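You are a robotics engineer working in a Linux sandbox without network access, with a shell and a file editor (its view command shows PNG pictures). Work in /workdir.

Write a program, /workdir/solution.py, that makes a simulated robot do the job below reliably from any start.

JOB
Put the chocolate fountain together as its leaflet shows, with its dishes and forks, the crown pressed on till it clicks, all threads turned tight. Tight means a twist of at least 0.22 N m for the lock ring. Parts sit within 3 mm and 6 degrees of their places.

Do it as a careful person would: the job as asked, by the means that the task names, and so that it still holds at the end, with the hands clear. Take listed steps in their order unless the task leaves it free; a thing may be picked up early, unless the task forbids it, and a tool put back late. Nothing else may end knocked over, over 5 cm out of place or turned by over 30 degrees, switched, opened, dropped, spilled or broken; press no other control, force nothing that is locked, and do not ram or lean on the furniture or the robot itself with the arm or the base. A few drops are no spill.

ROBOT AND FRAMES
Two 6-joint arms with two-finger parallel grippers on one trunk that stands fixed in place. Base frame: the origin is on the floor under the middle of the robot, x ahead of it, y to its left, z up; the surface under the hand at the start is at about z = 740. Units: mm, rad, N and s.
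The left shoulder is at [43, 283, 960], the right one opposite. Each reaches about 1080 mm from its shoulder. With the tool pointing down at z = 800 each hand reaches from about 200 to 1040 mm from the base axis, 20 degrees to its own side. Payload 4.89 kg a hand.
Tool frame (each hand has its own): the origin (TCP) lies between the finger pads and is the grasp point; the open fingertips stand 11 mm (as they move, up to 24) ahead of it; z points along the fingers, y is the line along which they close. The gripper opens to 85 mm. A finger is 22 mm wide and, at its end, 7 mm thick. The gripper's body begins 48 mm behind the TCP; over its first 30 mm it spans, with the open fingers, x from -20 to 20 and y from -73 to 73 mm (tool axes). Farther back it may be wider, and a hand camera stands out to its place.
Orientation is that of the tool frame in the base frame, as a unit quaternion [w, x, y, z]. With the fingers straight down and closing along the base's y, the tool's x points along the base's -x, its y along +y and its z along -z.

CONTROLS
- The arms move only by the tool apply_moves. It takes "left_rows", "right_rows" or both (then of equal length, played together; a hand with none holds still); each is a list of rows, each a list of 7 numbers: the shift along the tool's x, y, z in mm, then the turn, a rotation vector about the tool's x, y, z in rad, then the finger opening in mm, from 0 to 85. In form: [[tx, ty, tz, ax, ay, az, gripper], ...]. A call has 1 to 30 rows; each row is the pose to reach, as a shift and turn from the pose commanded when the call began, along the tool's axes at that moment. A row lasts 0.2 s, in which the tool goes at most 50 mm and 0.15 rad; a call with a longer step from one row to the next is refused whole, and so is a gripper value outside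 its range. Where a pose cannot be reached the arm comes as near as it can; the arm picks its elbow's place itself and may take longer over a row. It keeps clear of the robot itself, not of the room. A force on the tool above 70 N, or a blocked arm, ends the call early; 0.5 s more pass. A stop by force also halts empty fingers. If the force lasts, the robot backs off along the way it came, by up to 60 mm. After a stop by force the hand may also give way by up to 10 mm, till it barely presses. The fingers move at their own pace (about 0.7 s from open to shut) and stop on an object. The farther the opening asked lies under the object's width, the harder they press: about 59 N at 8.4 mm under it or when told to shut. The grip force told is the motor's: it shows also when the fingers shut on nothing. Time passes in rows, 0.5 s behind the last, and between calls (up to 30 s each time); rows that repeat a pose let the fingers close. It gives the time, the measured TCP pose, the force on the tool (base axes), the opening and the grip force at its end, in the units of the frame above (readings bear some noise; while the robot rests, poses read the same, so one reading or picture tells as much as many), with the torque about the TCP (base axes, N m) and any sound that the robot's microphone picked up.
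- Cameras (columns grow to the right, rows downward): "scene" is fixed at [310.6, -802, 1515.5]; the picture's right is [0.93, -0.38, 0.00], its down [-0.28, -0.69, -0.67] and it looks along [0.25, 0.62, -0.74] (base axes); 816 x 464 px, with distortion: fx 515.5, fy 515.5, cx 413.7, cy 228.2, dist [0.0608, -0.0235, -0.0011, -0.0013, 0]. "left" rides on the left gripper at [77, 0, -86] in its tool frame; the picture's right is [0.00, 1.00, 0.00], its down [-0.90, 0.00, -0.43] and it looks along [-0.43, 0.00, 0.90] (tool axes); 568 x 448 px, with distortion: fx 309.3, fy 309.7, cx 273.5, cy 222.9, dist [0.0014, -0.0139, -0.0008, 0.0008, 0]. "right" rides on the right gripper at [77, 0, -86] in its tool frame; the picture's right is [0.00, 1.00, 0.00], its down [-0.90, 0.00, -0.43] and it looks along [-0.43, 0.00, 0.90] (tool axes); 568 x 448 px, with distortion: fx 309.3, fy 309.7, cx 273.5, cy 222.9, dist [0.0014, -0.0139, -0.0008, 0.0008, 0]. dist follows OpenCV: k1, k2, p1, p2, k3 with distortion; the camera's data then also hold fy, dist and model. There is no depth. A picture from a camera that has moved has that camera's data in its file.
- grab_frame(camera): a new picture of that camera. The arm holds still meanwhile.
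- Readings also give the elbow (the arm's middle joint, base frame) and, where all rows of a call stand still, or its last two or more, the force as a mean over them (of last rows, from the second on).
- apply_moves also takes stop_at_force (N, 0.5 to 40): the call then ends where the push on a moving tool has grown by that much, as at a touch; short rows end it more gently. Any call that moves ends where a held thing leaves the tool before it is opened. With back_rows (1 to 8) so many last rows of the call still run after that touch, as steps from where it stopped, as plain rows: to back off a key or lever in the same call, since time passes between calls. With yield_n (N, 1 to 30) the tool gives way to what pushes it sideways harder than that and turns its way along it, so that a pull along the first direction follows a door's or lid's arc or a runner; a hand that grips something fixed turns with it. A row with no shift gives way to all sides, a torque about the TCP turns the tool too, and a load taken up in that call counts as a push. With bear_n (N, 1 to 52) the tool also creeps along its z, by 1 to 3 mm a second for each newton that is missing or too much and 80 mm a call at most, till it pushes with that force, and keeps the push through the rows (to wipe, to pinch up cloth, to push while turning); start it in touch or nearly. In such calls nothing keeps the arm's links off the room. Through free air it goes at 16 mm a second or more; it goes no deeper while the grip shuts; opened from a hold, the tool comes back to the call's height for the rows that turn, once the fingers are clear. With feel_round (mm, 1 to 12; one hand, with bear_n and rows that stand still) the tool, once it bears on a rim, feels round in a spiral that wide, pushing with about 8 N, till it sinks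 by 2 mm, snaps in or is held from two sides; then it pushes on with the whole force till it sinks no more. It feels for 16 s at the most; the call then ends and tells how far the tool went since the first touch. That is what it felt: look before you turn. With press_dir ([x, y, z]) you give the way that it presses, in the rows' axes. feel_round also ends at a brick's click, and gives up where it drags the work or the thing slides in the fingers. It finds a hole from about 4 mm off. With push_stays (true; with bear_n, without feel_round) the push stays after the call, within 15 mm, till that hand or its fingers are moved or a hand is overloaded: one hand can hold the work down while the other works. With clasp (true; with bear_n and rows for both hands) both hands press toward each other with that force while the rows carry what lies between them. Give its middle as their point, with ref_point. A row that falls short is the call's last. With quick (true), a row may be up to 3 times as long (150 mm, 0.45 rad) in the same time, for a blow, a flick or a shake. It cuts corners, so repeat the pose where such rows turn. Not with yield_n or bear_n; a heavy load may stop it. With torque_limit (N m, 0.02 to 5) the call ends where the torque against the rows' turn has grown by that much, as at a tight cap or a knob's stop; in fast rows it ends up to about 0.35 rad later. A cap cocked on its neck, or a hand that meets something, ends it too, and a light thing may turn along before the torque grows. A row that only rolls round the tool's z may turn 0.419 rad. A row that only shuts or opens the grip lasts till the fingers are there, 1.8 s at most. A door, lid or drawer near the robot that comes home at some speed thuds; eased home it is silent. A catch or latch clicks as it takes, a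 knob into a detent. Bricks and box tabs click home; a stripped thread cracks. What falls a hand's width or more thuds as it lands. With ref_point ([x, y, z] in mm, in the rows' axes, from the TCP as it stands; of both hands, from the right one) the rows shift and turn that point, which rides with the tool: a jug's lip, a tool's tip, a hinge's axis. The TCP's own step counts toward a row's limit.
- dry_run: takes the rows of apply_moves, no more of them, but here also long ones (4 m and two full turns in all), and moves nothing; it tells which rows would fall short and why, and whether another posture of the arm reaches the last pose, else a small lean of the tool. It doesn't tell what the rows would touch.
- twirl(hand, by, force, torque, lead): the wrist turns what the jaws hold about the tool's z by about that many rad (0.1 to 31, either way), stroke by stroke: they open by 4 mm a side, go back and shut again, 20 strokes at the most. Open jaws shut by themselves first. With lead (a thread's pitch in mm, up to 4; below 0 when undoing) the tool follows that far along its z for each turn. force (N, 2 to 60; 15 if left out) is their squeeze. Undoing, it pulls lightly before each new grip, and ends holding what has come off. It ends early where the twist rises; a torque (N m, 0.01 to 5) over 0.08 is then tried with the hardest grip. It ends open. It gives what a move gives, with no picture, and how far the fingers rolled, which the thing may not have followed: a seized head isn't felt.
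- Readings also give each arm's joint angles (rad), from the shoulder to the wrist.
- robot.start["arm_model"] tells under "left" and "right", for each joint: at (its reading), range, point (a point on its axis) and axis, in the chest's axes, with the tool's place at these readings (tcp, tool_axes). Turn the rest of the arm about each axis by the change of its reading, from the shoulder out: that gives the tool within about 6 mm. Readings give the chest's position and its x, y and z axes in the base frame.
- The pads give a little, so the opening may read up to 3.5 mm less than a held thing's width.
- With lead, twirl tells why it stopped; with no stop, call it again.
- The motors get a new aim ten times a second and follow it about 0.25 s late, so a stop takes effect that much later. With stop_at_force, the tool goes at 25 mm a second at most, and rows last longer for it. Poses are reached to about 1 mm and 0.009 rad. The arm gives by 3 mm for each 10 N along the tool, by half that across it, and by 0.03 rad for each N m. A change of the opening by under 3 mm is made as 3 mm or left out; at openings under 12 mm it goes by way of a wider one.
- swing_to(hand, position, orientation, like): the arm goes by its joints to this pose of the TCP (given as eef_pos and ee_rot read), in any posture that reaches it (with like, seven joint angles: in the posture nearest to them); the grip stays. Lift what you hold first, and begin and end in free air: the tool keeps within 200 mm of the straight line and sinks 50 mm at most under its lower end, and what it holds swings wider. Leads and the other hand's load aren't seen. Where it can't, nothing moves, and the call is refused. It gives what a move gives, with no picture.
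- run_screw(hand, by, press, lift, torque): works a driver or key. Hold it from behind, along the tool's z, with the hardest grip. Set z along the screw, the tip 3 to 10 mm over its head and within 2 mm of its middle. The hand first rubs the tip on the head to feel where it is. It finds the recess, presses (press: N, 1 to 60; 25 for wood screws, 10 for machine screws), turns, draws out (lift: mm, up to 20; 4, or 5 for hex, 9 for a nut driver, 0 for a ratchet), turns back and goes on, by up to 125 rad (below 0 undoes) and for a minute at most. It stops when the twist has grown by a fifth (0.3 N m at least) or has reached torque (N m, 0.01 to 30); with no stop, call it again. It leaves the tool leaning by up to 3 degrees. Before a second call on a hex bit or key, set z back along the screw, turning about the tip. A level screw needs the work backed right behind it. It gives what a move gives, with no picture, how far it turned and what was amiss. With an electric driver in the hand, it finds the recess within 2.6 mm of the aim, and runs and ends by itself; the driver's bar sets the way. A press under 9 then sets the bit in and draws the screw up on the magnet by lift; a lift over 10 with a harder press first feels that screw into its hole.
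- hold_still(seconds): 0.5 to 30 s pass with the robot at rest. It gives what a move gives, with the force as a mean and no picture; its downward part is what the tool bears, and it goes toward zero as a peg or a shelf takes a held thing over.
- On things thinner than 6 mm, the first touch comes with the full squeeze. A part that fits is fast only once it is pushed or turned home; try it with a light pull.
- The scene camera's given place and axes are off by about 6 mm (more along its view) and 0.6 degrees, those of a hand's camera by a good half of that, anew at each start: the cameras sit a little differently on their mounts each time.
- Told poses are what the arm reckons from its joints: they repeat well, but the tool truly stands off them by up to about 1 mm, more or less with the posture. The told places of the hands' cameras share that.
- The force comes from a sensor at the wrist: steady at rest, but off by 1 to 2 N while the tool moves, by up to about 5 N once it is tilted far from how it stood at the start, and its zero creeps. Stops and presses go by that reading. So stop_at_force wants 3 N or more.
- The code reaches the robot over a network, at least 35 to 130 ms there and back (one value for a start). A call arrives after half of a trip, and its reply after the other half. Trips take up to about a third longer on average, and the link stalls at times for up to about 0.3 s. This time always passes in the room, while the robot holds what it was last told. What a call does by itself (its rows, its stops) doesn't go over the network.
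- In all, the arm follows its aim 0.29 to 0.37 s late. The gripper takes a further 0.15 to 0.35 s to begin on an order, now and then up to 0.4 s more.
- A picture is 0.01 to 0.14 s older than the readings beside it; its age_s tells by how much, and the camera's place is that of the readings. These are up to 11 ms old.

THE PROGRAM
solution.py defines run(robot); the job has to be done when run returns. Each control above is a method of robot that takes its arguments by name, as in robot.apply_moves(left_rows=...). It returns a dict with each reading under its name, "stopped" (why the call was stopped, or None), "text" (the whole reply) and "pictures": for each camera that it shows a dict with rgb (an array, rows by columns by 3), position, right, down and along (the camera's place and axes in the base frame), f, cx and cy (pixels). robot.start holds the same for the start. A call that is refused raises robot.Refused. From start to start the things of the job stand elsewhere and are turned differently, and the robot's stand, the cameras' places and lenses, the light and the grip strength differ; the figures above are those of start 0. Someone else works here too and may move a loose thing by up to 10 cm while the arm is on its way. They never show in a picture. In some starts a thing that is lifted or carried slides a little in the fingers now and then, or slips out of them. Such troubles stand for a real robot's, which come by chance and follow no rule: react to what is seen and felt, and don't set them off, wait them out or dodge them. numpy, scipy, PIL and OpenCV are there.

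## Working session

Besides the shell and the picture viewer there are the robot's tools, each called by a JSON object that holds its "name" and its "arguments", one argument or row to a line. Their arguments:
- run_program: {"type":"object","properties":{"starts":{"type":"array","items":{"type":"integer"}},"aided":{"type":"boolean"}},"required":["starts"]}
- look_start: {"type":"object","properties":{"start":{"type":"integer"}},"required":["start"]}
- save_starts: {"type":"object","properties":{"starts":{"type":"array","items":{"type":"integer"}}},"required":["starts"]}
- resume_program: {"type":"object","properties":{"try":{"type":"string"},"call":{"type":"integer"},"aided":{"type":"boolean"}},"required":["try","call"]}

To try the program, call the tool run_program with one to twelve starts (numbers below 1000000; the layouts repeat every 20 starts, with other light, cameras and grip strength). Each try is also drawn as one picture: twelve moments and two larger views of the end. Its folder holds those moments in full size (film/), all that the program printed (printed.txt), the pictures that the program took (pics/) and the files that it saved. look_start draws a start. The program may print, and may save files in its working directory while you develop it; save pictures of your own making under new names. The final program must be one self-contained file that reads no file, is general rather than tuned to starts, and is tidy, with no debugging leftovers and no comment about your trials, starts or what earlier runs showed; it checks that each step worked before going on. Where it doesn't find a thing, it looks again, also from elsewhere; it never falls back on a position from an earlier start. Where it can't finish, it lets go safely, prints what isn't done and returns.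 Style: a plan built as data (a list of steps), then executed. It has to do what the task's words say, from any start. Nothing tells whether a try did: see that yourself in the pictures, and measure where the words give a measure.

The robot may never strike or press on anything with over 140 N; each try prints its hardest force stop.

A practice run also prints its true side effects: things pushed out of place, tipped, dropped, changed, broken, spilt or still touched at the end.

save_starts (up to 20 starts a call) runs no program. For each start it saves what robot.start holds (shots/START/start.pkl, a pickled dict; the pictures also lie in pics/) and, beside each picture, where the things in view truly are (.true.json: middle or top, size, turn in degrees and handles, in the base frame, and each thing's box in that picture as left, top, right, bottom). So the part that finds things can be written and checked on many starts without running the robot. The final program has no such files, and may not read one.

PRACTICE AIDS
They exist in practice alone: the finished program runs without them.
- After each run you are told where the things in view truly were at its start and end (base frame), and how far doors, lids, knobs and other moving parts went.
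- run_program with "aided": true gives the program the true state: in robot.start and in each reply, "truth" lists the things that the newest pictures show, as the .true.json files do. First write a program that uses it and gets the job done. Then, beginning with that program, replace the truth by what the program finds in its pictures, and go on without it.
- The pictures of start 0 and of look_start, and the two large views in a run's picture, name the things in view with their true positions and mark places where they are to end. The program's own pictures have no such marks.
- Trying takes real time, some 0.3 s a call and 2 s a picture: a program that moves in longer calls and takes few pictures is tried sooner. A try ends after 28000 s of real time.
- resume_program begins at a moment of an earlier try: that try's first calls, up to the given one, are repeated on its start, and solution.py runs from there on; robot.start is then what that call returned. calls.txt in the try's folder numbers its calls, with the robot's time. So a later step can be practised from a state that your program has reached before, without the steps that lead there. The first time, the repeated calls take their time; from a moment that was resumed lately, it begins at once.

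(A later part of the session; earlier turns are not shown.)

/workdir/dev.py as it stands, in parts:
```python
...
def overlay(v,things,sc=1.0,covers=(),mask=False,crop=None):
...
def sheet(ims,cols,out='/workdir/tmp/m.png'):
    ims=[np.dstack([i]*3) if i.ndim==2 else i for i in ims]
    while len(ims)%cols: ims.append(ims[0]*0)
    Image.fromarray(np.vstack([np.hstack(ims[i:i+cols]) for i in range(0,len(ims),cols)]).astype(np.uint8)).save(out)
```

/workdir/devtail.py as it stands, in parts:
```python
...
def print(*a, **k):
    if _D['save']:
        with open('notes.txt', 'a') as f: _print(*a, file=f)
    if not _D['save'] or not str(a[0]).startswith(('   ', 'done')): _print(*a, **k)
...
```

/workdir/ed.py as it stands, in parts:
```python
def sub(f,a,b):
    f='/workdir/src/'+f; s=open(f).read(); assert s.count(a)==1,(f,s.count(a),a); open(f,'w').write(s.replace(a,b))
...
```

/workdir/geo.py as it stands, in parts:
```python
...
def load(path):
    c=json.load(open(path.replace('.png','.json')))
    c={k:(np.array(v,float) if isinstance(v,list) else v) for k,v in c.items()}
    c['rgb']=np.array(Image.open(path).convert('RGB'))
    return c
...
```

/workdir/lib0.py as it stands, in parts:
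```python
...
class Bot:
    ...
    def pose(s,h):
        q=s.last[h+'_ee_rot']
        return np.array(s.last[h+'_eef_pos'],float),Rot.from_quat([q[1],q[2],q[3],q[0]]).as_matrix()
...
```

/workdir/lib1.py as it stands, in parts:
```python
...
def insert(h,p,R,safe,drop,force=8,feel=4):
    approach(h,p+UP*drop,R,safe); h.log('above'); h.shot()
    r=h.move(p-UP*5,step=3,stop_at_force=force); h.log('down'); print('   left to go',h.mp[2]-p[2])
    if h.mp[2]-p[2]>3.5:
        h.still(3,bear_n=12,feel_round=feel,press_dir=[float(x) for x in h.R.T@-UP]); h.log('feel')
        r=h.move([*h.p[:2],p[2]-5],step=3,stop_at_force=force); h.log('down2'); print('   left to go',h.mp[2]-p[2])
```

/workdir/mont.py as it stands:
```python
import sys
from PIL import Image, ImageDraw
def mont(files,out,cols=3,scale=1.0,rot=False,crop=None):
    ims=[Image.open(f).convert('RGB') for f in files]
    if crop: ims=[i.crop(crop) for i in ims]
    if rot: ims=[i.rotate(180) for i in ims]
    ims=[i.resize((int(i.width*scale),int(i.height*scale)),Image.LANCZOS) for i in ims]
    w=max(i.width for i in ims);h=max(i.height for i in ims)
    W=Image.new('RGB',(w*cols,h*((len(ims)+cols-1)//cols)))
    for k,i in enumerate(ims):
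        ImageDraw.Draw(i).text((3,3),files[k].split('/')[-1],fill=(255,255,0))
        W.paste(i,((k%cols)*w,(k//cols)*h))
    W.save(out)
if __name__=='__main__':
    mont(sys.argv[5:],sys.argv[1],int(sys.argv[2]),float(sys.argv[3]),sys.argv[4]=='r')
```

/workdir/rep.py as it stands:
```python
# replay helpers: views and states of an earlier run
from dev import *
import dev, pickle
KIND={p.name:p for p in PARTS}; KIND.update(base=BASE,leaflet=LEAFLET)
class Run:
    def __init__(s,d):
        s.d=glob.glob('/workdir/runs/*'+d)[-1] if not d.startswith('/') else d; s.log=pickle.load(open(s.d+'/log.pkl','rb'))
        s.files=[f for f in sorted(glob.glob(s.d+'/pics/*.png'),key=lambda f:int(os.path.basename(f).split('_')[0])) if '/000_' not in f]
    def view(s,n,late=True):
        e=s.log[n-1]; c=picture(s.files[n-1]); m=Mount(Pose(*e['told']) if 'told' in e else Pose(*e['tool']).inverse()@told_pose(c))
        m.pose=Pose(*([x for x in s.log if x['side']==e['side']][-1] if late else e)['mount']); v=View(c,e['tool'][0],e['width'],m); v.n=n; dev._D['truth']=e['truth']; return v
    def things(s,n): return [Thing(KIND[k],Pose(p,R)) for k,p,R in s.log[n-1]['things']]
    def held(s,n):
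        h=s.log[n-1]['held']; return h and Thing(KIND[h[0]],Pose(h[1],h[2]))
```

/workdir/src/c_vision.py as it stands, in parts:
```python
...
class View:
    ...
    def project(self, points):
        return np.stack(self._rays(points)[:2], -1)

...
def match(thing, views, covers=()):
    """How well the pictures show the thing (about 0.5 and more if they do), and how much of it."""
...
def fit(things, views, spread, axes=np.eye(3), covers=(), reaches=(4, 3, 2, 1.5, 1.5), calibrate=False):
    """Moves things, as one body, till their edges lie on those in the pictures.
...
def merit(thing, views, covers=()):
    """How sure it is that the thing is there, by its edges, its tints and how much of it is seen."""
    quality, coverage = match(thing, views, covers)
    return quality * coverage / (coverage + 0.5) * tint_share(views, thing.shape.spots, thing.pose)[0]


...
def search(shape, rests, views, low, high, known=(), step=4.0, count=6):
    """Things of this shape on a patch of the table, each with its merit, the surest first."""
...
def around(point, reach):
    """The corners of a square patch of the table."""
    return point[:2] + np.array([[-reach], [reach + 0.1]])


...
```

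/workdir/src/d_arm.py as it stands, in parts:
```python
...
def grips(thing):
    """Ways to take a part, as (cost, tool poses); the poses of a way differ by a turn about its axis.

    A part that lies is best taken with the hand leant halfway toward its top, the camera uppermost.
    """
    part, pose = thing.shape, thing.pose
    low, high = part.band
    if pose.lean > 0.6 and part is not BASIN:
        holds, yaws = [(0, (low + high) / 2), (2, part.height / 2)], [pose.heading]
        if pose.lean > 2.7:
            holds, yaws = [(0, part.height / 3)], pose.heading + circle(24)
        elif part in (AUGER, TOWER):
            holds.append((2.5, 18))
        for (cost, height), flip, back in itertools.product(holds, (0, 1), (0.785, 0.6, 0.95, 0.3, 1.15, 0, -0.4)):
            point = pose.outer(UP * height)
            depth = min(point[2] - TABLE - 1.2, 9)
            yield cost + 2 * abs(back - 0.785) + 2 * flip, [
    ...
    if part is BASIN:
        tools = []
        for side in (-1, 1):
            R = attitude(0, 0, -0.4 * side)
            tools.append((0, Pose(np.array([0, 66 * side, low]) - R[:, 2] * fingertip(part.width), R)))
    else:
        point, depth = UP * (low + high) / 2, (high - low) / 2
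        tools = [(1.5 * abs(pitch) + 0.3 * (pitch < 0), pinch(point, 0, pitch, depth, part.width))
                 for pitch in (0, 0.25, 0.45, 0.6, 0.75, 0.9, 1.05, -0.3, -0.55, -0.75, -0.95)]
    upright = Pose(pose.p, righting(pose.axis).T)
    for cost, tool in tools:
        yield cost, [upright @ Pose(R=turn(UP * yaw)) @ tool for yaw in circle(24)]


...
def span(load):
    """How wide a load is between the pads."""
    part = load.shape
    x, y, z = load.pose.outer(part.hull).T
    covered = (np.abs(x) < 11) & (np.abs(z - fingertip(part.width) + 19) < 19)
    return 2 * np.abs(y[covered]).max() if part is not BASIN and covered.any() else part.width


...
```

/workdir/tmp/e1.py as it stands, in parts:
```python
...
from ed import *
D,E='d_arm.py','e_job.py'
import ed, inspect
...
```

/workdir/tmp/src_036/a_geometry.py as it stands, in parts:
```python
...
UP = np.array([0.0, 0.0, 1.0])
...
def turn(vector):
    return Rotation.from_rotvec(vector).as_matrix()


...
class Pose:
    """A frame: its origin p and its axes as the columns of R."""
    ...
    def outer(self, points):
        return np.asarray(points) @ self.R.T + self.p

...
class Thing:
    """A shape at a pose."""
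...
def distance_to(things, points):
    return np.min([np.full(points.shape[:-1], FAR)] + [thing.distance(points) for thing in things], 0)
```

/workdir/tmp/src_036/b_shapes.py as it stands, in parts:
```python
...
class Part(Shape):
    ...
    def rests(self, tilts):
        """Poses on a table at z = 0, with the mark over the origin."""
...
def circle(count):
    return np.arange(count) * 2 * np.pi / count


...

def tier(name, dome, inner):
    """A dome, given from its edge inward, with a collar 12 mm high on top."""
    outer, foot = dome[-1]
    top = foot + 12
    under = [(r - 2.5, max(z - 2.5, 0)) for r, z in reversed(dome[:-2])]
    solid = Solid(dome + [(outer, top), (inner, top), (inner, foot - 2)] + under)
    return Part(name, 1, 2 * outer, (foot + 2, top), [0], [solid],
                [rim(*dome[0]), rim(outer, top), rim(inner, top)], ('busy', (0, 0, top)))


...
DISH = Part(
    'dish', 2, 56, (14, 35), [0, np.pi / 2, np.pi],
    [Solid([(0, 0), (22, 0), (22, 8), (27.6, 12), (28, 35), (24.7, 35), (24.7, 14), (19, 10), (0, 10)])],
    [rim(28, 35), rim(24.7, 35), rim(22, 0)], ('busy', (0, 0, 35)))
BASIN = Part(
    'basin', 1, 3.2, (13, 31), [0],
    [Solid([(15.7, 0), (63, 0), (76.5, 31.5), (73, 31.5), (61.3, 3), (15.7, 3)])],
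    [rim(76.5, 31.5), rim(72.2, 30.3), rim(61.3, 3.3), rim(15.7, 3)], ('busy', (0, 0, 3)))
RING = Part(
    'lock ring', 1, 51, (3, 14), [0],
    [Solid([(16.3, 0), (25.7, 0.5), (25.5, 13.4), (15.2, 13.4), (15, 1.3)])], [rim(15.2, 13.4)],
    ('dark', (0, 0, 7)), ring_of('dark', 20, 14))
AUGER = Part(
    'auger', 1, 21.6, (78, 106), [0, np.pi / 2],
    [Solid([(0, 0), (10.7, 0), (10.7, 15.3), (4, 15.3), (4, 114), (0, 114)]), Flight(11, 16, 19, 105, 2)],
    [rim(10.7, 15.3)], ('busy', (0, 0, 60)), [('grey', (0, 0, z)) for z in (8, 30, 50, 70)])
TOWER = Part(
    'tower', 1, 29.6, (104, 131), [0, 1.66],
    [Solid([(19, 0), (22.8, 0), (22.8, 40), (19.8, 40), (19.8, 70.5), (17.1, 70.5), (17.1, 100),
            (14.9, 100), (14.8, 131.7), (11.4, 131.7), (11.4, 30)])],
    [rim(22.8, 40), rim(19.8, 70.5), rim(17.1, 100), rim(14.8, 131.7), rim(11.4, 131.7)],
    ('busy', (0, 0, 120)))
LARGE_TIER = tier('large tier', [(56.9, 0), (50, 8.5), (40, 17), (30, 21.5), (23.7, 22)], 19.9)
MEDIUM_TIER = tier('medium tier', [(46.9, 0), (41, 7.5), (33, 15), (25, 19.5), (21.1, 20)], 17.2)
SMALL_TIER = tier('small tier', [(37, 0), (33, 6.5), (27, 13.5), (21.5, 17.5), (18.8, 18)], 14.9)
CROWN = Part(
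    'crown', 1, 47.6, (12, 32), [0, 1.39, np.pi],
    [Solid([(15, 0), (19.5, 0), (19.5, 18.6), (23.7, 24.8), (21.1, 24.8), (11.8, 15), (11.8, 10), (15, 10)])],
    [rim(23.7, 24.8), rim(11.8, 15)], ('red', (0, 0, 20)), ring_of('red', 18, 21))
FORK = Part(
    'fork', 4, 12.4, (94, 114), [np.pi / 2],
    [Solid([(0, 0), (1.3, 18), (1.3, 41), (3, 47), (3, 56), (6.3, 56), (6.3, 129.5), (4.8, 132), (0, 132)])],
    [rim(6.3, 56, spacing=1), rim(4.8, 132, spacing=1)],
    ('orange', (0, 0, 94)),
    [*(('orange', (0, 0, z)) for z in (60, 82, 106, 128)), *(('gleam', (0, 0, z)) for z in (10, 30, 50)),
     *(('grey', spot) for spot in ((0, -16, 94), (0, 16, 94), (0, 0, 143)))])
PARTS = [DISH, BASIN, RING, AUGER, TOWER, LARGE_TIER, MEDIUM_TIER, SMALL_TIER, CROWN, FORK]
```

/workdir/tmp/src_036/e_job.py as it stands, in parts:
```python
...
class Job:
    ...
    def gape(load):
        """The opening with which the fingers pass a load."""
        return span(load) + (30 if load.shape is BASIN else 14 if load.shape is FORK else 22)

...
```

```bash
cd /workdir; for d in runs/044*; do echo "== $d TOOLDIFF $(grep -c TOOLDIFF $d/notes.txt)"; grep TOOLDIFF $d/notes.txt; awk '/done: crown pressed/{f=1} f' $d/notes.txt | grep -v "choice\|sight\|grip\|said" | uniq | cut -c1-170; done
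```

```text
== runs/044_start312 TOOLDIFF 3
    TOOLDIFF [ 0.4  0.5 -0.8]
    TOOLDIFF [ 0.2 -0.8 -0.7]
    TOOLDIFF [0.6 1.1 0.3]
== runs/044_start353 TOOLDIFF 0
done: crown pressed till it clicks
    load [0.66, 0.64, 0.58, 0.65, 0.5] moved [-0.3  0.3  0.6] [-0.  0.  0.] | err [ 0.9  0.5 -0.4] tilt 0 0.1 #66
    fountain 0.62 0.14 [ 0.4  0.5 -0. ] 0.2
    down [ 0.6  1.  -0.1]
    check fork [0.6, 0.6] [ 0.3  0.6 -0.4] 0.3 | err [ 0.2  0.5 -0.4] tilt 0 0.3 #67
done: fork 1 into its holder
    load [0.6, 0.58, 0.53, 0.58, 0.47] moved [-0.3 -0.9  0.7] [ 0.4  0.  -0.4] | err [ 0.6  1.1 -0.1] tilt 1 0.7 #70
    fountain 0.62 0.2 [0.8 0.3 0. ] 0.4
    down [0.6 0.6 0. ]
    check fork [0.58, 0.59] [-0.1  0.7 -0.5] 0.4 | err [ 0.4  1.  -0.5] tilt 0 0.4 #71
done: fork 2 into its holder
    load [0.55, 0.53, 0.47, 0.55, 0.41] moved [-0.7  0.8  1. ] [-0.3 -0.   0.3] | err [0.2 1.3 0.1] tilt 0 0.6 #74
    fountain 0.68 0.11 [-0.4 -0.2  0. ] -0.4
    down [-0.1  0.6 -0.2]
    check fork [0.5, 0.49] [-0.5  0.4 -0.4] 0.3 | err [-0.1  1.3 -0.4] tilt 0 0.3 #75
done: fork 3 into its holder
    load [0.61, 0.59, 0.58, 0.6, 0.49] moved [-0.4 -0.3  0.7] [ 0.1  0.  -0.1] | err [ 0.1  0.4 -0.5] tilt 0 0.3 #78
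    fountain 0.48 0.26 [-0.5 -0.   0. ] -0.2
    down [ 0.4  1.6 -0.1]
    check fork [0.6, 0.61] [-0.4  0.5 -0.4] 0.4 | err [-0.   0.8 -0.4] tilt 0 0.4 #79
done: fork 4 into its holder
    check dish [0.51, 0.51] [ 0.2 -0.8 -0.1] 0.7 | err [0.3 0.3 0.4] tilt 0 0.7 #81
    check dish [0.46, 0.46] [-0.3 -0.3 -0.5] 0.4 | err [-0.5  0.3 -0. ] tilt 0 0.4 #81
    check basin [0.47, 0.47] [-0.6 -0.2  0. ] 0.3 | err [-0.5  0.3 -0.2] tilt 0 0.3 #81
    check large tier [0.74, 0.74] [-0.2 -0.1 -0.3] 0.1 | err [-0.1  0.2 -0.3] tilt 0 0.1 #81
    check medium tier [0.52, 0.53] [ 0.6  0.4 -0.2] 0.1 | err [-0.3 -0.3 -0.2] tilt 0 0.1 #81
    check small tier [0.38, 0.4] [-0.1  0.  -0. ] 0.5 | err [ 0.1 -0.5 -0. ] tilt 0 0.5 #81
    check crown [0.36, 0.53] [0.3 0.1 0.3] 0.4 | err [0.3 0.4 0.2] tilt 0 0.4 #81
    check fork [0.53, 0.52] [-0.6  0.9 -0.4] 0.3 | err [-0.2  1.  -0.4] tilt 0 0.3 #81
    check fork [0.51, 0.52] [-0.3 -0.8  0.3] 0.1 | err [0.3 0.3 0.3] tilt 0 0.1 #81
    check fork [0.53, 0.53] [ 0.8 -1.   0.7] 0.7 | err [-0.1  0.4  0.7] tilt 0 0.7 #81
    check fork [0.45, 0.46] [ 0.4 -0.6  0.4] 0.6 | err [0.1 0.5 0.4] tilt 0 0.6 #81
done: all looked over
done: hands clear
== runs/044_start384 TOOLDIFF 0
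done: crown pressed till it clicks
    load [0.54, 0.52, 0.45, 0.53, 0.49] moved [-0.1  1.1  0.5] [-0.3 -0.   0.3] | err [ 0.7  0.8 -0.1] tilt 0 0.2 #63
    fountain 0.57 0.17 [0.5 0.  0. ] -0.2
    down [ 0.4  1.  -0.1]
    check fork [0.54, 0.53] [ 0.7  0.6 -0.1] 0.4 | err [ 1.   1.8 -0.1] tilt 0 0.4 #64
done: fork 1 into its holder
    load [0.48, 0.46, 0.42, 0.45, 0.34] moved [-0.3  0.1  0.3] [-0.1  0.   0.1] | err [ 0.1  1.  -0.6] tilt 0 0.1 #67
    fountain 0.57 0.13 [ 0.1  0.7 -0. ] -0.1
    down [ 0.  -0.7 -0.2]
    check fork [0.58, 0.58] [-1.2 -1.9 -1.1] 0.2 | err [-0.7  0.2 -1.1] tilt 0 0.2 #68
done: fork 2 into its holder
    load [0.62, 0.6, 0.52, 0.59, 0.52] moved [-0.2 -0.2  0.5] [ 0.2  0.  -0.2] | err [1.  0.7 0.3] tilt 0 0.4 #71
    fountain 0.46 0.38 [ 0.6 -0.6  0. ] 0.2
    down [ 0.3 -0.2 -0. ]
    check fork [0.54, 0.54] [ 0.8 -0.1 -0.1] 0.7 | err [ 0.8  1.  -0.1] tilt 0 0.7 #72
done: fork 3 into its holder
    load [0.56, 0.54, 0.55, 0.41, 0.43] moved [-0.3 -0.5  0.8] [ 0.2  0.  -0.2] | err [ 0.2  0.3 -0.5] tilt 0 0.2 #75
    fountain 0.56 0.32 [-0.1 -0.2  0. ] -0.3
    down [ 0.9 -0.1 -0.1]
    check fork [0.53, 0.53] [ 1.  -0.2 -0.2] 0.5 | err [ 0.5  0.2 -0.2] tilt 0 0.5 #76
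done: fork 4 into its holder
    check dish [0.5, 0.5] [-1.8 -0.2 -0.3] 0.3 | err [-1.2  0.1  0.2] tilt 0 0.3 #78
    check dish [0.54, 0.54] [-0.4 -1.4 -1.6] 0.5 | err [ 0.2  0.7 -1.1] tilt 0 0.5 #78
    check basin [0.47, 0.47] [ 0.1 -0.6 -0.8] 0.6 | err [-0.   0.6 -1.1] tilt 0 0.6 #78
    check large tier [0.7, 0.69] [-1.1  0.3 -0.2] 0.5 | err [-1.1  0.5 -0.2] tilt 0 0.5 #78
    check medium tier [0.48, 0.49] [-1.2  0.3 -0.3] 0.4 | err [-0.3  0.5 -0.3] tilt 0 0.4 #78
    check small tier [0.35, 0.35] [-0.6  0.1 -0.3] 0.8 | err [-0.8  0.2 -0.3] tilt 0 0.8 #78
    check crown [0.53, 0.54] [-0.7  0.1  0.2] 0.6 | err [-0.7  0.2  0.1] tilt 0 0.6 #78
    check fork [0.46, 0.46] [-0.2 -0.8 -1.4] 0.5 | err [ 0.3  0.6 -1.4] tilt 0 0.5 #78
    check fork [0.48, 0.49] [-0.1 -0.3 -0.2] 0.5 | err [ 0.2  0.6 -0.2] tilt 0 0.5 #78
    check fork [0.52, 0.51] [ 0.7 -1.2 -0.6] 0.8 | err [-0.   0.7 -0.6] tilt 0 0.8 #78
    check fork [0.52, 0.52] [ 0.8 -1.4 -0.7] 0.7 | err [ 0.2 -0.6 -0.7] tilt 0 0.7 #78
done: all looked over
done: hands clear
```

```bash
cd /workdir && awk '/done: medium tier/{f=1} f' runs/044_start312/notes.txt | cut -c1-240 | head -70
```

```text
done: medium tier onto the tower
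    choice 0.9 right [875.9  -8.3 755. ] [1.  0.2 0. ]
    sight small tier 0.32 [-0.3 -0.  -0. ] [(0.33, array([-0.3,  0. , -0. ]))] | err [-0.4 -0.3 -0. ] tilt 0 0.0 #55
    sight small tier 0.31 [-0.2  0.3 -0. ] [(0.31, array([-0.2,  0.3, -0. ]))] | err [-0.5  0.  -0. ] tilt 0 0.0 #56
    grip 37.2 37.6 [-0.1  0.4  0. ]
    said t=522 [ 832.8   -3.5 1020. ] w 26.4 F [0.8, 0.7, 0.0] ['heard: thud', 'stopped in row 8 (right hand): the held thing left the tool; the commanded pose is now the measured one']
  the small tier slipped out of the fingers
    TOOLDIFF [ 0.2 -0.8 -0.7]
    TOOLDIFF [0.6 1.1 0.3]
    inspect small tier [ 959.7 -246.5  791.1] 2.0
    inspect small tier [ 683.1 -222.8  769.8] 2.1
    found small tier 0.23 [ 672.  -261.9  775.8] 1.81 | err [-147.  -270.9   16.8] tilt 168 103.5
    choice 0.19 right [ 672.  -261.9  775.8] [ 0.  -0.8  0. ]
    TRUTH elsewhere small tier [819.0, 9.0, 759.0] 168 believed [ 672.  -261.9  775.8] pic 67 tool [ 690.  -261.7  870. ]
    sight small tier 0.13 [ 0.4  1.8 -0. ] [] | err [-146.5 -269.1   16.8] tilt 168 103.5 #67
    review small tier 0.21 1.0 [-0.   0.6 -0. ]
    sight small tier 0.1 [-0.4  1.3 -0. ] [] | err [-147.  -267.8   16.8] tilt 168 103.5 #68
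  the small tier is not where it was
    inspect small tier [ 926.9 -486.3  769.8] 0.55
    inspect small tier [ 901.9 -486.4  769.8] 0.55
    inspect small tier [ 915.6 -212.1  771. ] 2.37
    inspect small tier [834.2 -16.9 755. ] 0.0
    inspect small tier [874.4 537.9 755. ] 0.0
    inspect small tier [621.3 561.1 755. ] 0.0
Stopped: the small tier is nowhere to be seen. Not done: small tier onto the tower; crown onto the tower; crown pressed till it clicks; fork 1 into its holder; fork 2 into its holder; fork 3 into its holder; fork 4 into its holder; all look
```

View /workdir/runs/044_start312/film.png

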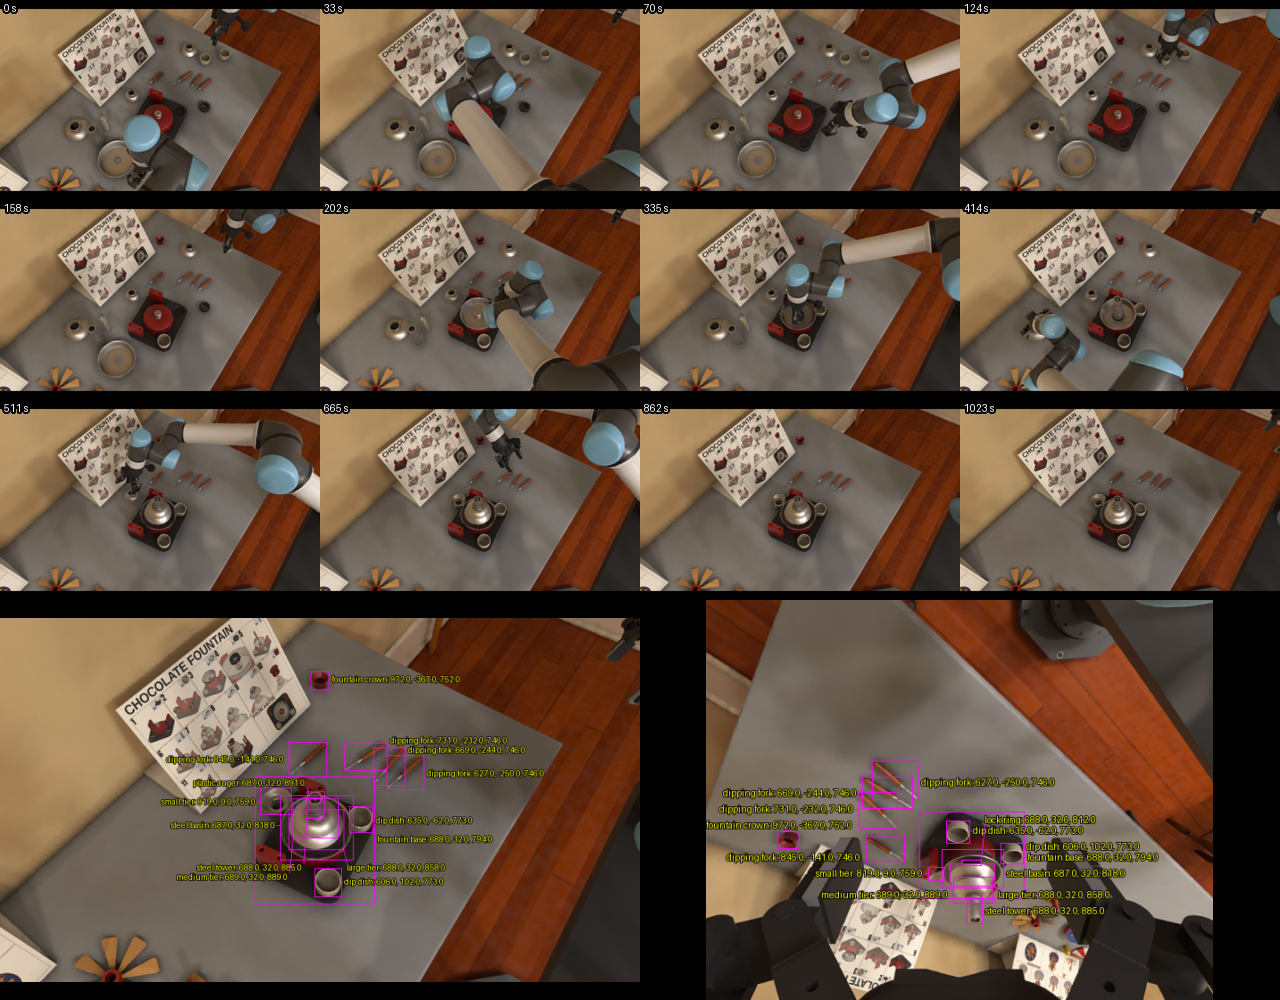

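```bash
cd /workdir && cat droptail.py; echo; for d in runs/0*; do f=$d/printed.txt; [ -f $f ] || continue; s=$(grep -h "slipped" $f | sed 's/ *the //; s/ slipped.*//' | tr '\n' ',' ); st=$(grep -h "^Stopped" $f | cut -c1-70); [ -n "$s$st" ] && echo "$(basename $d) | $s | $st"; done; ls -d runs/0* | wc -l
```

```text
# ======== test harness: lets parts go in mid-carry
_travel = Job.travel
_DROP = {'done': set(), 'rng': None}
_CHANCE = {'dish': 0.0, 'basin': 0.0, 'lock ring': 0.0, 'auger': 1, 'tower': 1, 'large tier': 0.0, 'medium tier': 0.0, 'small tier': 0.0, 'crown': 1, 'fork': 0.0}
def _drop_travel(self, arm, goal):
    if _DROP['rng'] is None: _DROP['rng'] = np.random.default_rng(int(abs(self.robot.start['left_eef_pos'][0] * 1000 + self.robot.start['right_eef_pos'][1] * 10)))
    rng = _DROP['rng']
    key = arm.held and (arm.held.shape.name, len(self.fitted))
    if key and key not in _DROP['done']:
        _DROP['done'].add(key)
        if rng.random() < _CHANCE[key[0]]:
            for other in self.arms:
                if other is not arm: self.park(other, other.home)
            poses = find_way(arm, goal, self.obstacles(arm))
            k = int(rng.random() * _SHARE * len(poses)); batch = poses[:k + 5][:30]; k = min(k, len(batch) - 1)
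            while len(batch) < k + 5: batch.append(batch[-1])
            steps = [arm.aim.inverse() @ pose for pose in batch]
            rows = [[*step.p, *turn_vector(step.R), arm.opening if i < k else arm.held.shape.width + 10] for i, step in enumerate(steps)]
            reply = self.robot.apply_moves(**{arm.side + '_rows': np.array(rows[:30]).tolist()}); arm.follow(reply, None)
            print('    DROP', key[0], 'row', k, 'of', len(poses), 'at', batch[min(k + 2, len(batch) - 1)].p, 'from', arm.held.source.middle, 'base', self.base.pose.p)
            held, arm.held = arm.held, None
            arm.play([arm.aim] * 5); arm.held = held
            _DROP['watch'] = key[0]
            raise Setback(f'the {key[0]} slipped out of the fingers', arm.tool.p)
    _travel(self, arm, goal)
Job.travel = _drop_travel
_SHARE = 0.12
_shot = shot
def shot(arm, view, reply):
    _shot(arm, view, reply)
    if _DROP.get('watch'):
        L = [(t['centre'], t['tilt']) for t in _D['truth'] or [] if t['name'] == _NAMES.get(_DROP['watch'], _DROP['watch'])]
        if L: print('    LANDED', _DROP['watch'], L, '#%d' % view.n); _DROP['watch'] = None

013_start200 |  | Stopped, as it failed 6 times. Not done: crown pressed till it clicks;
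014_start201 |  | Stopped, as the fork is nowhere to be seen. Not done: fork 2 into its 
014_start202 | crown, | Stopped, as the fork is nowhere to be seen. Not done: fork 1 into its 
014_start203 |  | Stopped, as the fork is nowhere to be seen. Not done: fork 1 into its 
014_start204 |  | Stopped, as the fork is nowhere to be seen. Not done: fork 1 into its 
015_start206 | medium tier, | 
015_start210 | fork, | 
017_start216 | fork, | 
018_start308 | fork, | 
019_start310 | lock ring,tower, | Stopped: the tower is nowhere to be seen. Not done: tower over the aug
019_start311 | dish,basin, | 
019_start312 | dish,basin,basin, | Stopped: there is no free place to look from. Not done: basin over the
019_start313 | basin,auger, | Stopped: there is no way to take the auger. Not done: auger onto the d
019_start314 | dish,dish,large tier,medium tier,small tier,crown, | Stopped: there is no way to take the crown. Not done: crown onto the t
019_start315 | dish,basin,lock ring,auger,large tier,small tier, | Stopped: there is no way to take the fork. Not done: fork 3 into its h
019_start316 | lock ring, | Stopped: the lock ring is nowhere to be seen. Not done: lock ring onto
019_start317 | dish,auger, | Stopped: the auger is nowhere to be seen. Not done: auger onto the dri
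020_start310 | lock ring,tower,tower,large tier, | Stopped: the large tier is nowhere to be seen. Not done: large tier on
020_start311 | dish,basin, | 
020_start312 | basin,lock ring,tower,tower, | Stopped: there is no way to take the tower. Not done: tower over the a
020_start313 | basin,auger,crown, | Stopped: the fingers did not get hold of the crown. Not done: crown on
020_start314 | dish,dish,large tier,medium tier,small tier, | Stopped: the small tier is nowhere to be seen. Not done: small tier on
020_start315 | dish,dish,basin,lock ring,auger,large tier,small tier, | 
020_start316 | lock ring,auger, | 
020_start317 | dish,auger, | Stopped: there is no way to take the auger. Not done: auger onto the d
022_start304 | auger,tower,large tier,crown, | Stopped: there is no way to take the crown. Not done: crown onto the t
022_start310 | auger,tower, | Stopped: the tower is nowhere to be seen. Not done: tower over the aug
022_start312 | dish,auger, | Stopped: there is no way to take the auger. Not done: auger onto the d
022_start313 | auger,tower,crown, | 
022_start314 | auger,tower, | Stopped: there is no way to take the tower. Not done: tower over the a
022_start317 | auger,tower,crown, | 
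023_start304 | auger,tower, | Stopped: the tower is nowhere to be seen. Not done: tower over the aug
023_start310 | auger,tower,crown, | 
023_start312 | auger,tower, | Stopped: there is no free place to look from. Not done: tower over the
023_start314 | auger,tower,crown, | 
025_start300 | auger,tower,crown, | 
025_start302 | auger,tower,crown, | 
025_start305 | auger,tower,crown, | 
025_start306 | auger,tower, | Stopped: the tower is nowhere to be seen. Not done: tower over the aug
025_start312 | auger,tower,crown, | 
026_start342 | basin, | 
026_start343 | tower,fork, | 
026_start344 | dish, | 
027_start353 |  | Stopped: the basin is nowhere to be seen. Not done: basin over the bos
029_start351 |  | Stopped: row 1 steps farther than a row can; nothing moved. Not done: 
029_start357 |  | Stopped: the fork does not go onto its seat. Not done: fork 3 into its
032_start373 | tower, | 
032_start377 |  | Stopped: the arm fell short of its goal. Not done: fork 4 into its hol
036_start392 | dish,medium tier, | 
036_start393 | auger,crown, | 
036_start397 | fork, | 
039_start384 |  | Stopped: the fork does not go onto its seat. Not done: fork 2 into its
039_start385 | dish,fork, | 
039_start386 | small tier, | 
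039_start388 | basin, | 
039_start389 | dish, | 
040_start384 |  | Stopped: the fork does not go onto its seat. Not done: fork 2 into its
040_start388 | small tier, | 
044_start312 | medium tier,small tier, | Stopped: the small tier is nowhere to be seen. Not done: small tier on
204
```

```bash
cd /workdir && python3 - <<'EOF'
import pickle,glob
for d in sorted(glob.glob('runs/0*')):
    try: L=pickle.load(open(d+'/log.pkl','rb'))
    except Exception: continue
    seen={}
    for e in L:
        if e.get('held'): continue
        for t in e.get('truth') or []:
            if ('tier' in t['name'] or 'basin' in t['name'] or 'ring' in t['name']) and t.get('tilt',0)>20: seen[t['name']]=(t['tilt'],t['centre'])
    if seen: print(d,seen)
EOF
sed -n 140,303p src/a_geometry.py
```

```text
runs/019_start312 {'steel basin': (62, [734.0, 179.0, 801.0])}
runs/019_start316 {'lock ring': (22, [568.0, -299.0, 756.0])}
runs/020_start312 {'steel basin': (54, [701.0, 182.0, 798.0]), 'lock ring': (180, [687.0, 32.0, 812.0])}
runs/020_start314 {'small tier': (123, [866.0, -206.0, 764.0])}
runs/020_start316 {'lock ring': (180, [540.0, -75.0, 812.0])}
runs/044_start312 {'small tier': (168, [819.0, 9.0, 759.0])}
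            offset, span = grid - self.starts[i], self.spans[i]
            share = np.clip(offset @ span / (span @ span), 0, 1)
            distance = np.minimum(distance, length(offset - share[..., None] * span))
            if span[1]:
                level = (offset[..., 1] + 1e-6) / span[1]
                inside ^= (level >= 0) & (level < 1) & (offset[..., 0] < level * span[0])
        return np.where(inside, -distance, distance).astype(np.float32)

    def _mesh(self):
        """Edges that may form the silhouette, and the normals of the faces on their two sides."""
        def raised(directions, normal):
            return np.c_[directions * normal[0], np.full(len(directions), normal[1])]

        angles = (np.arange(64) + 0.5) * np.pi / 32
        before, here, after = (np.c_[np.cos(angles + a), np.sin(angles + a)]
                               for a in (-np.pi / 64, 0, np.pi / 64))
        edges, faces = [], []
        for i in self._surface():
            (r, z), normal = self.starts[i], self.normals[i]
            if r > 0:
                outward = outline(r, self.core)[1]
                edges.append(rim(r, z, self.at, self.core))
                faces.append(np.c_[raised(outward, self.normals[i - 1]), raised(outward, normal)])
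            if normal[0]:
                for r, z, dr, dz in line(self.starts[i], self.starts[i] + self.spans[i]):
                    xy = self.at + np.sign(here) * self.core + r * here
                    edges.append(np.c_[xy, np.full(64, z), raised(here, (dr, dz))])
                    faces.append(np.c_[raised(before, normal), raised(after, normal)])
        return np.vstack(edges), np.vstack(faces)

    def silhouette(self, eye):
        sight = eye - self.edges[:, :3]
        first = np.einsum('ij,ij->i', self.faces[:, :3], sight)
        second = np.einsum('ij,ij->i', self.faces[:, 3:], sight)
        return self.edges[first * second < 0]

    def distance(self, points):
        xy = np.maximum(np.abs(points[..., :2] - self.at) - self.core, 0)
        rows = np.hypot(xy[..., 0], xy[..., 1]) / self.CELL + 0.5
        columns = (points[..., 2] - self.low) / self.CELL + 0.5
        return self.table[np.minimum(rows, len(self.table) - 1).astype(int),
                          np.clip(columns, 0, self.table.shape[1] - 1).astype(int)]


class Flight:
    """The auger's right-handed screw blade."""

    def __init__(self, radius, lead, low, high, thickness):
        self.radius, self.lead, self.low, self.high = radius, lead, low, high
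        self.thickness = thickness
        angles = np.arange(0, (high - low) / lead * 2 * np.pi, 0.27)
        rise = lead / (2 * np.pi)
        points = np.c_[radius * np.cos(angles), radius * np.sin(angles), low + rise * angles]
        self.edges = np.c_[points, unit(np.gradient(points, axis=0))]

    def silhouette(self, eye):
        return self.edges

    def distance(self, points):
        x, y, z = np.moveaxis(points, -1, 0)
        phase = wrap((z - self.low) / self.lead * 2 * np.pi - np.arctan2(y, x))
        return np.max([np.abs(phase) * self.lead / (2 * np.pi) - self.thickness / 2,
                       np.hypot(x, y) - self.radius, self.low - z, z - self.high], 0)


class Wedge:
    """The leaflet, leaning back along x from its foot, with the room that its stand takes."""

    def __init__(self, width, height, slope, depth):
        self.width, self.depth = width, depth
        self.rise = np.array([np.cos(slope), 0, np.sin(slope)])
        self.top = height * self.rise
        side = np.array([0, width / 2, 0])
        corners = [-side, side, side + self.top, self.top - side]
        self.edges = np.vstack([line(corners[i - 1], corners[i], 10) for i in range(4)])

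    def silhouette(self, eye):
        return self.edges

    def distance(self, points):
        x, y, z = np.moveaxis(points, -1, 0)
        return np.max([z * self.rise[0] - x * self.rise[2], np.abs(y) - self.width / 2,
                       z - self.top[2], x - self.depth], 0)


class Shape:
    """What a thing looks like: solids, further edges on them, and spots of a telling tint.

    The mark is a spot near which its tint always shows; it rules out most places at a glance.
    """

    def __init__(self, solids, edges, mark, spots=()):
        self.solids, self.mark, self.spots = solids, mark, spots
        self.edges = np.vstack([np.zeros((0, 6)), *edges])
        self.hull = np.vstack([solid.edges[:, :3] for solid in solids])
        self.radius = length(self.hull[:, :2]).max()
        self.height = self.hull[:, 2].max()
        self.middle = UP * self.height / 2
        self.reach = length(self.hull - self.middle).max()
        self._sketches = {}

    def distance(self, points):
        return np.min([solid.distance(points) for solid in self.solids], 0)

    def edges_from(self, eye):
        """The edges that an eye at this place sees, in the shape's own frame."""
        edges = np.vstack([self.edges] + [solid.silhouette(eye) for solid in self.solids])
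        edges = edges[length(np.cross(edges[:, 3:], unit(eye - edges[:, :3]))) > 0.3]
        return edges[unhidden(edges[:, :3], eye, self.distance)]

    def sketch_from(self, eye):
        """A few of those edges, remembered for each rough direction of view."""
        key = tuple(np.round(unit(eye - self.middle) * 7).astype(int))
        if key not in self._sketches:
            edges = self.edges_from(self.middle + unit(np.array(key, float)) * max(400, 4 * self.radius))
            self._sketches[key] = edges[np.linspace(0, len(edges) - 1, 90).astype(int)] \
                if len(edges) > 90 else edges
        return self._sketches[key]


def free_run(points, rays, ends, distance):
    """How far each ray from its point runs before it meets something; inf if it gets to its end."""
    travelled, hit = np.ones(len(points)), np.zeros(len(points), bool)
    active = np.arange(len(points))
    for _ in range(40):
        if not len(active):
            break
        gap = distance(points[active] + rays[active] * travelled[active, None])
        hit[active[gap < -0.4]] = True
        active, gap = active[gap >= -0.4], gap[gap >= -0.4]
        travelled[active] += np.maximum(gap, 1.0)
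        active = active[travelled[active] < ends[active]]
    return np.where(hit, travelled, np.inf)


def unhidden(points, eye, distance):
    """Which points have a free line of sight to the eye."""
    return np.isinf(free_run(points, unit(eye - points), np.minimum(length(eye - points), 300), distance))


@dataclass(eq=False)
class Thing:
    """A shape at a pose."""
    shape: Shape
    pose: Pose
    source: object = None

    @property
    def middle(self):
        return self.pose.outer(self.shape.middle)

    def distance(self, points):
        local = self.pose.inner(points)
        result = np.full(local.shape[:-1], FAR)
        near = (np.abs(local - self.shape.middle)
                < np.array([self.shape.radius, self.shape.radius, self.shape.middle[2]]) + FAR).all(-1)
        result[near] = self.shape.distance(local[near])
        return result


def distance_to(things, points):
    return np.min([np.full(points.shape[:-1], FAR)] + [thing.distance(points) for thing in things], 0)
```

```bash
cd /workdir && cat > tmp/tier1.py <<'EOF'
import sys; sys.path.insert(0,'/workdir')
from rep import *
for d in ('044_start312','020_start314'):
    r=Run(d)
    ns=[e['n'] for e in r.log if not e['held'] and any(t['name']=='small tier' and t['tilt']>20 for t in e['truth'] or [])]
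    print(d,ns)
    t=[t for t in r.log[ns[0]-1]['truth'] if t['name']=='small tier'][0]; print(t)
    c=np.array(t['centre']); ims=[]
    for n in ns[:12]:
        v=r.view(n); p=v.project(c[None])[0]
        ims.append(cv2.resize(cv2.getRectSubPix(v.rgb,(130,130),(float(p[0]),float(p[1]))),(260,260))[::-1,::-1])
    sheet(ims,6,f'/workdir/tmp/t{d[-3:]}.png')
EOF
python3 tmp/tier1.py && python3 mont.py tmp/m.png 1 1.0 n tmp/t312.png tmp/t314.png
```

```text
044_start312 [57, 58, 59, 60, 61, 62, 63, 64, 65, 66, 67, 68, 69, 70, 71, 72, 73, 74, 75, 76, 77, 78, 79, 80, 81, 82, 83, 84, 85, 86, 87, 88, 89, 90, 91, 92, 93, 94, 95, 96, 97, 98, 99, 100, 101, 102, 103, 104, 105, 106, 107, 108, 109, 110, 111, 112, 113, 114, 115, 116, 117, 118, 119, 120]
{'name': 'small tier', 'centre': [819.0, 9.0, 759.0], 'size': [74.0, 74.0, 30.0], 'yaw': 76.0, 'tilt': 168, 'foot_top_z': [734.0, 783.0]}
020_start314 [78, 79, 80, 81, 82, 83, 84, 85, 86, 87, 88, 89, 90, 91, 92, 93, 94, 95, 96, 97, 98, 99, 100, 101, 102, 103, 104, 105, 106, 107, 108, 109, 110, 111, 112, 113, 114, 115, 116, 117, 118, 119, 120, 121, 122, 123, 124, 125, 126, 127, 128, 129, 130, 131, 132, 133, 134, 135, 136, 137, 138, 139, 140, 141, 142, 143, 144, 145, 146, 147]
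{'name': 'small tier', 'centre': [866.0, -206.0, 764.0], 'size': [74.0, 74.0, 30.0], 'yaw': -176.0, 'tilt': 123, 'foot_top_z': [713.0, 815.0]}Traceback (most recent call last):
  File "/workdir/tmp/tier1.py", line 10, in <module>
    v=r.view(n); p=v.project(c[None])[0]
  File "/workdir/rep.py", line 10, in view
    e=s.log[n-1]; c=picture(s.files[n-1]); m=Mount(Pose(*e['told']) if 'told' in e else Pose(*e['tool']).inverse()@told_pose(c))
                            ~~~~~~~^^^^^
IndexError: list index out of range
```

View /workdir/tmp/m.png

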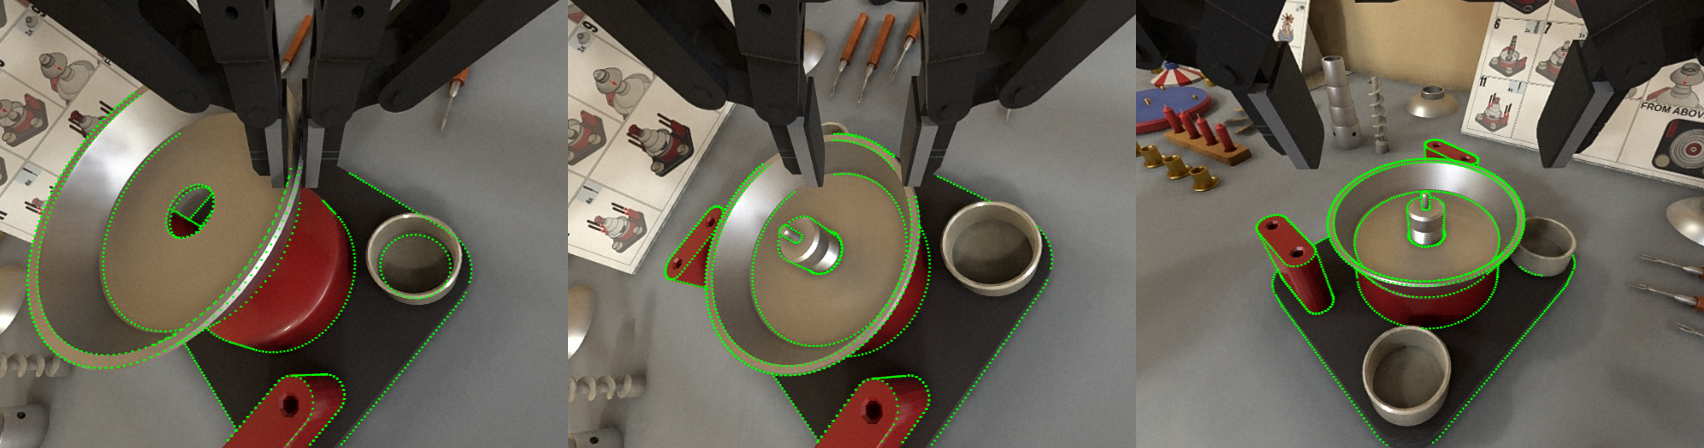

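View /workdir/tmp/t312.png

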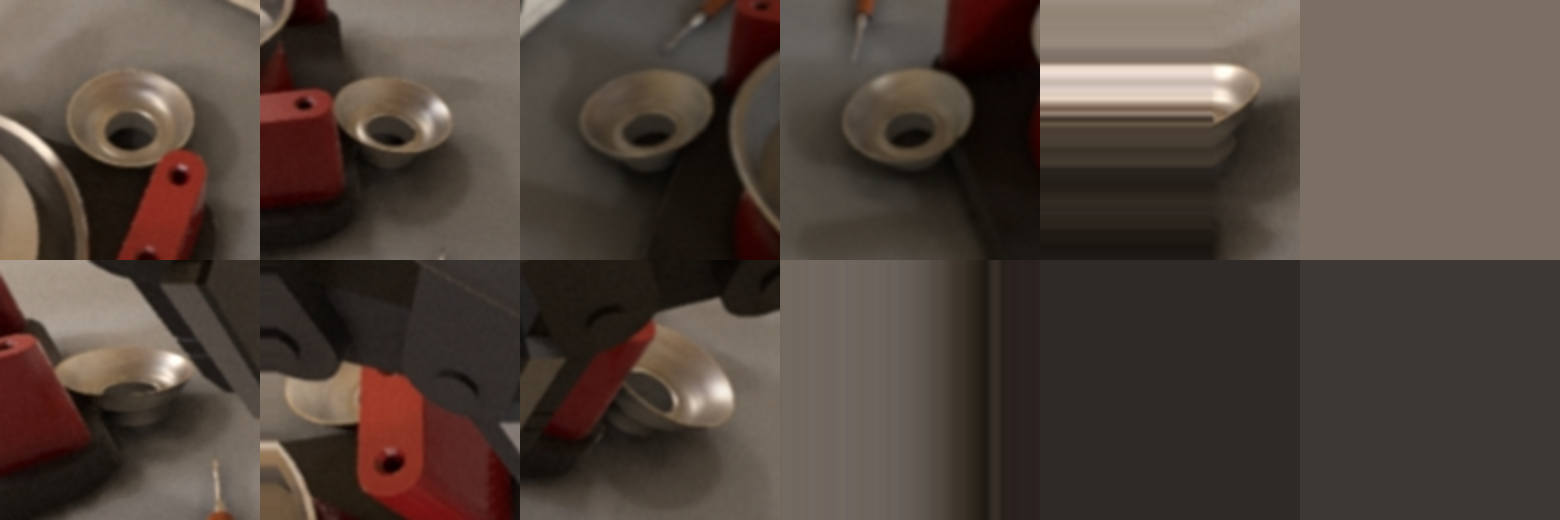

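```bash
cd /workdir && df -h . | tail -1; du -sh runs; ls runs/020_start314 runs/020_start314/pics | head -20; grep -n "" runs/044_start312/calls.txt | sed -n '168,186p'; grep -n "DROP small\|LANDED small" -A3 runs/020_start314/notes.txt | cut -c1-200
```

```text
/dev/vda        252G  2.8G   79G   4% /
1.3G	runs
runs/020_start314:
calls.txt
film.png
log.pkl
notes.txt
ov017_sight.jpg
ov018_sight.jpg
ov021_sight.jpg
ov022_sight.jpg
ov025_sight.jpg
ov026_sight.jpg
ov027_load.jpg
ov028_check.jpg
ov029_sight.jpg
ov030_sight.jpg
ov038_sight.jpg
ov039_sight.jpg
ov040_load.jpg
ov041_check.jpg
ov042_sight.jpg
168:168 490.4 s grab_frame
169:169 494.5 s apply_moves
170:170 500.2 s apply_moves
171:171 502.0 s apply_moves
172:172 504.6 s apply_moves
173:173 504.7 s grab_frame
174:174 510.7 s apply_moves
175:175 510.8 s grab_frame
176:176 512.3 s apply_moves
177:177 514.6 s apply_moves
178:178 514.8 s grab_frame
179:179 517.6 s apply_moves
180:180 519.2 s apply_moves
181:181 522.0 s apply_moves
182:182 524.4 s apply_moves
183:183 524.6 s grab_frame
184:184 528.8 s apply_moves
185:185 528.9 s grab_frame
186:186 536.0 s apply_moves
183:    DROP small tier row 8 of 14 at [ 709.6  -61.1 1018.6] from [ 809.1 -185.2  755. ] base [649.5  13.4 740. ]
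184-  the small tier slipped out of the fingers
185:    LANDED small tier [([866.0, -206.0, 764.0], 123)] #78
186-    TOOLDIFF [-0.1 -1.1  0.7]
187-    inspect small tier [687.1  19.  948.8] 0.18
188-    TOOLDIFF [-1.3  0.4 -0.2]ls: cannot access 'runs/020_start314/pics': No such file or directory
```

```bash
cd /workdir && python3 - <<'EOF'
from ed import *
sub('b_shapes.py','def tier(name, dome, inner):','def tier(name, dome, inner, tilts):')
sub('b_shapes.py','(foot + 2, top), [0], [solid],','(foot + 2, top), tilts, [solid],')
sub('b_shapes.py','(23.7, 22)], 19.9)','(23.7, 22)], 19.9, [0])')
sub('b_shapes.py','(21.1, 20)], 17.2)','(21.1, 20)], 17.2, [0, 2.25])')
sub('b_shapes.py','(18.8, 18)], 14.9)','(18.8, 18)], 14.9, [0, 2.12, np.pi])')
sub('b_shapes.py','PARTS = [DISH, BASIN, RING, AUGER, TOWER, LARGE_TIER, MEDIUM_TIER, SMALL_TIER, CROWN, FORK]','TIERS = [LARGE_TIER, MEDIUM_TIER, SMALL_TIER]\nPARTS = [DISH, BASIN, RING, AUGER, TOWER, *TIERS, CROWN, FORK]')
sub('d_arm.py','''    if pose.lean > 0.6 and part is not BASIN:
''','''    if pose.lean > (2.7 if part in TIERS else 0.6) and part is not BASIN:
''')
sub('d_arm.py','-0.75, -0.95)]','-0.75, -0.95, -1.1)]')
sub('e_job.py','return span(load) + (30 if load.shape is BASIN else 14 if load.shape is FORK else 22)','return min(span(load) + (30 if load.shape is BASIN else 14 if load.shape is FORK else 22), 85.0)')
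EOF
cat > tmp/tier2.py <<'EOF'
import sys; sys.path.insert(0,'/workdir')
from rep import *
import time
r=Run('044_start312')
known=[t for t in r.things(57)]
print([getattr(t.shape,'name','b') for t in known])
c=np.array([819,9,759.])
for ns in ([57,58],[57,58,59,60]):
    V=[r.view(n) for n in ns]
    t0=time.time()
    F=search(SMALL_TIER,SMALL_TIER.rests(SMALL_TIER.tilts),V,*around(c,240),known,count=7)
    print(ns,round(time.time()-t0,1),[(round(s,2),t.middle-c,round(t.pose.lean,2)) for s,t in F])
    best=(0,None)
    for h in circle(8):
        t=Thing(SMALL_TIER,Pose(c)@Pose(R=turn(UP*h)@turn([0,np.radians(168),0]))@Pose(-SMALL_TIER.middle))
        fit([t],V,[5,5,5,.15,.15,.15],covers=known,reaches=(6,4,4,3,3,2,1.5,1.5))
        best=max(best,(merit(t,V,known),t),key=lambda e:e[0])
    t=best[1]; print('true fit',best[0],t.middle,np.degrees(t.pose.lean),np.degrees(t.pose.heading),match(t,V,known),distance_to(known,t.pose.outer(SMALL_TIER.hull)).min(),t.pose.outer(SMALL_TIER.hull)[:,2].min())
sheet([overlay(v,[t],3,known,crop=390) for v in V],4)
EOF
python3 tmp/tier2.py
```

```text
['b', 'dish', 'dish', 'basin', 'lock ring', 'auger', 'tower', 'large tier', 'medium tier', 'b', 'b', 'crown', 'fork', 'fork', 'fork', 'fork']
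[57, 58] 9.7 [(0.19, array([ 1.1, -0.3, -4. ]), 3.14)]
true fit 0.4023576832486876 [818.8   8.8 758.4] 168.6353190118363 -173.04829363499616 (0.5096728736049602, 1.8746539139189529) -0.25 739.9964775236274
[57, 58, 59, 60] 19.6 [(0.22, array([ 2.9,  0.7, -4. ]), 3.14), (0.13, array([ 5. , 19.6,  4.8]), 2.12), (0.02, array([-247.1,  143. ,    4.8]), 2.12), (-0.0, array([-242.7, -169.4,    4.8]), 2.12), (-0.01, array([-201.3,  141.8,    4.8]), 2.12)]
true fit 0.46876629124489577 [819.    8.7 758.7] 168.6196153272775 -167.42745709152578 (0.5288753171200022, 3.8993003498250873) 0.0 740.277445401226
```

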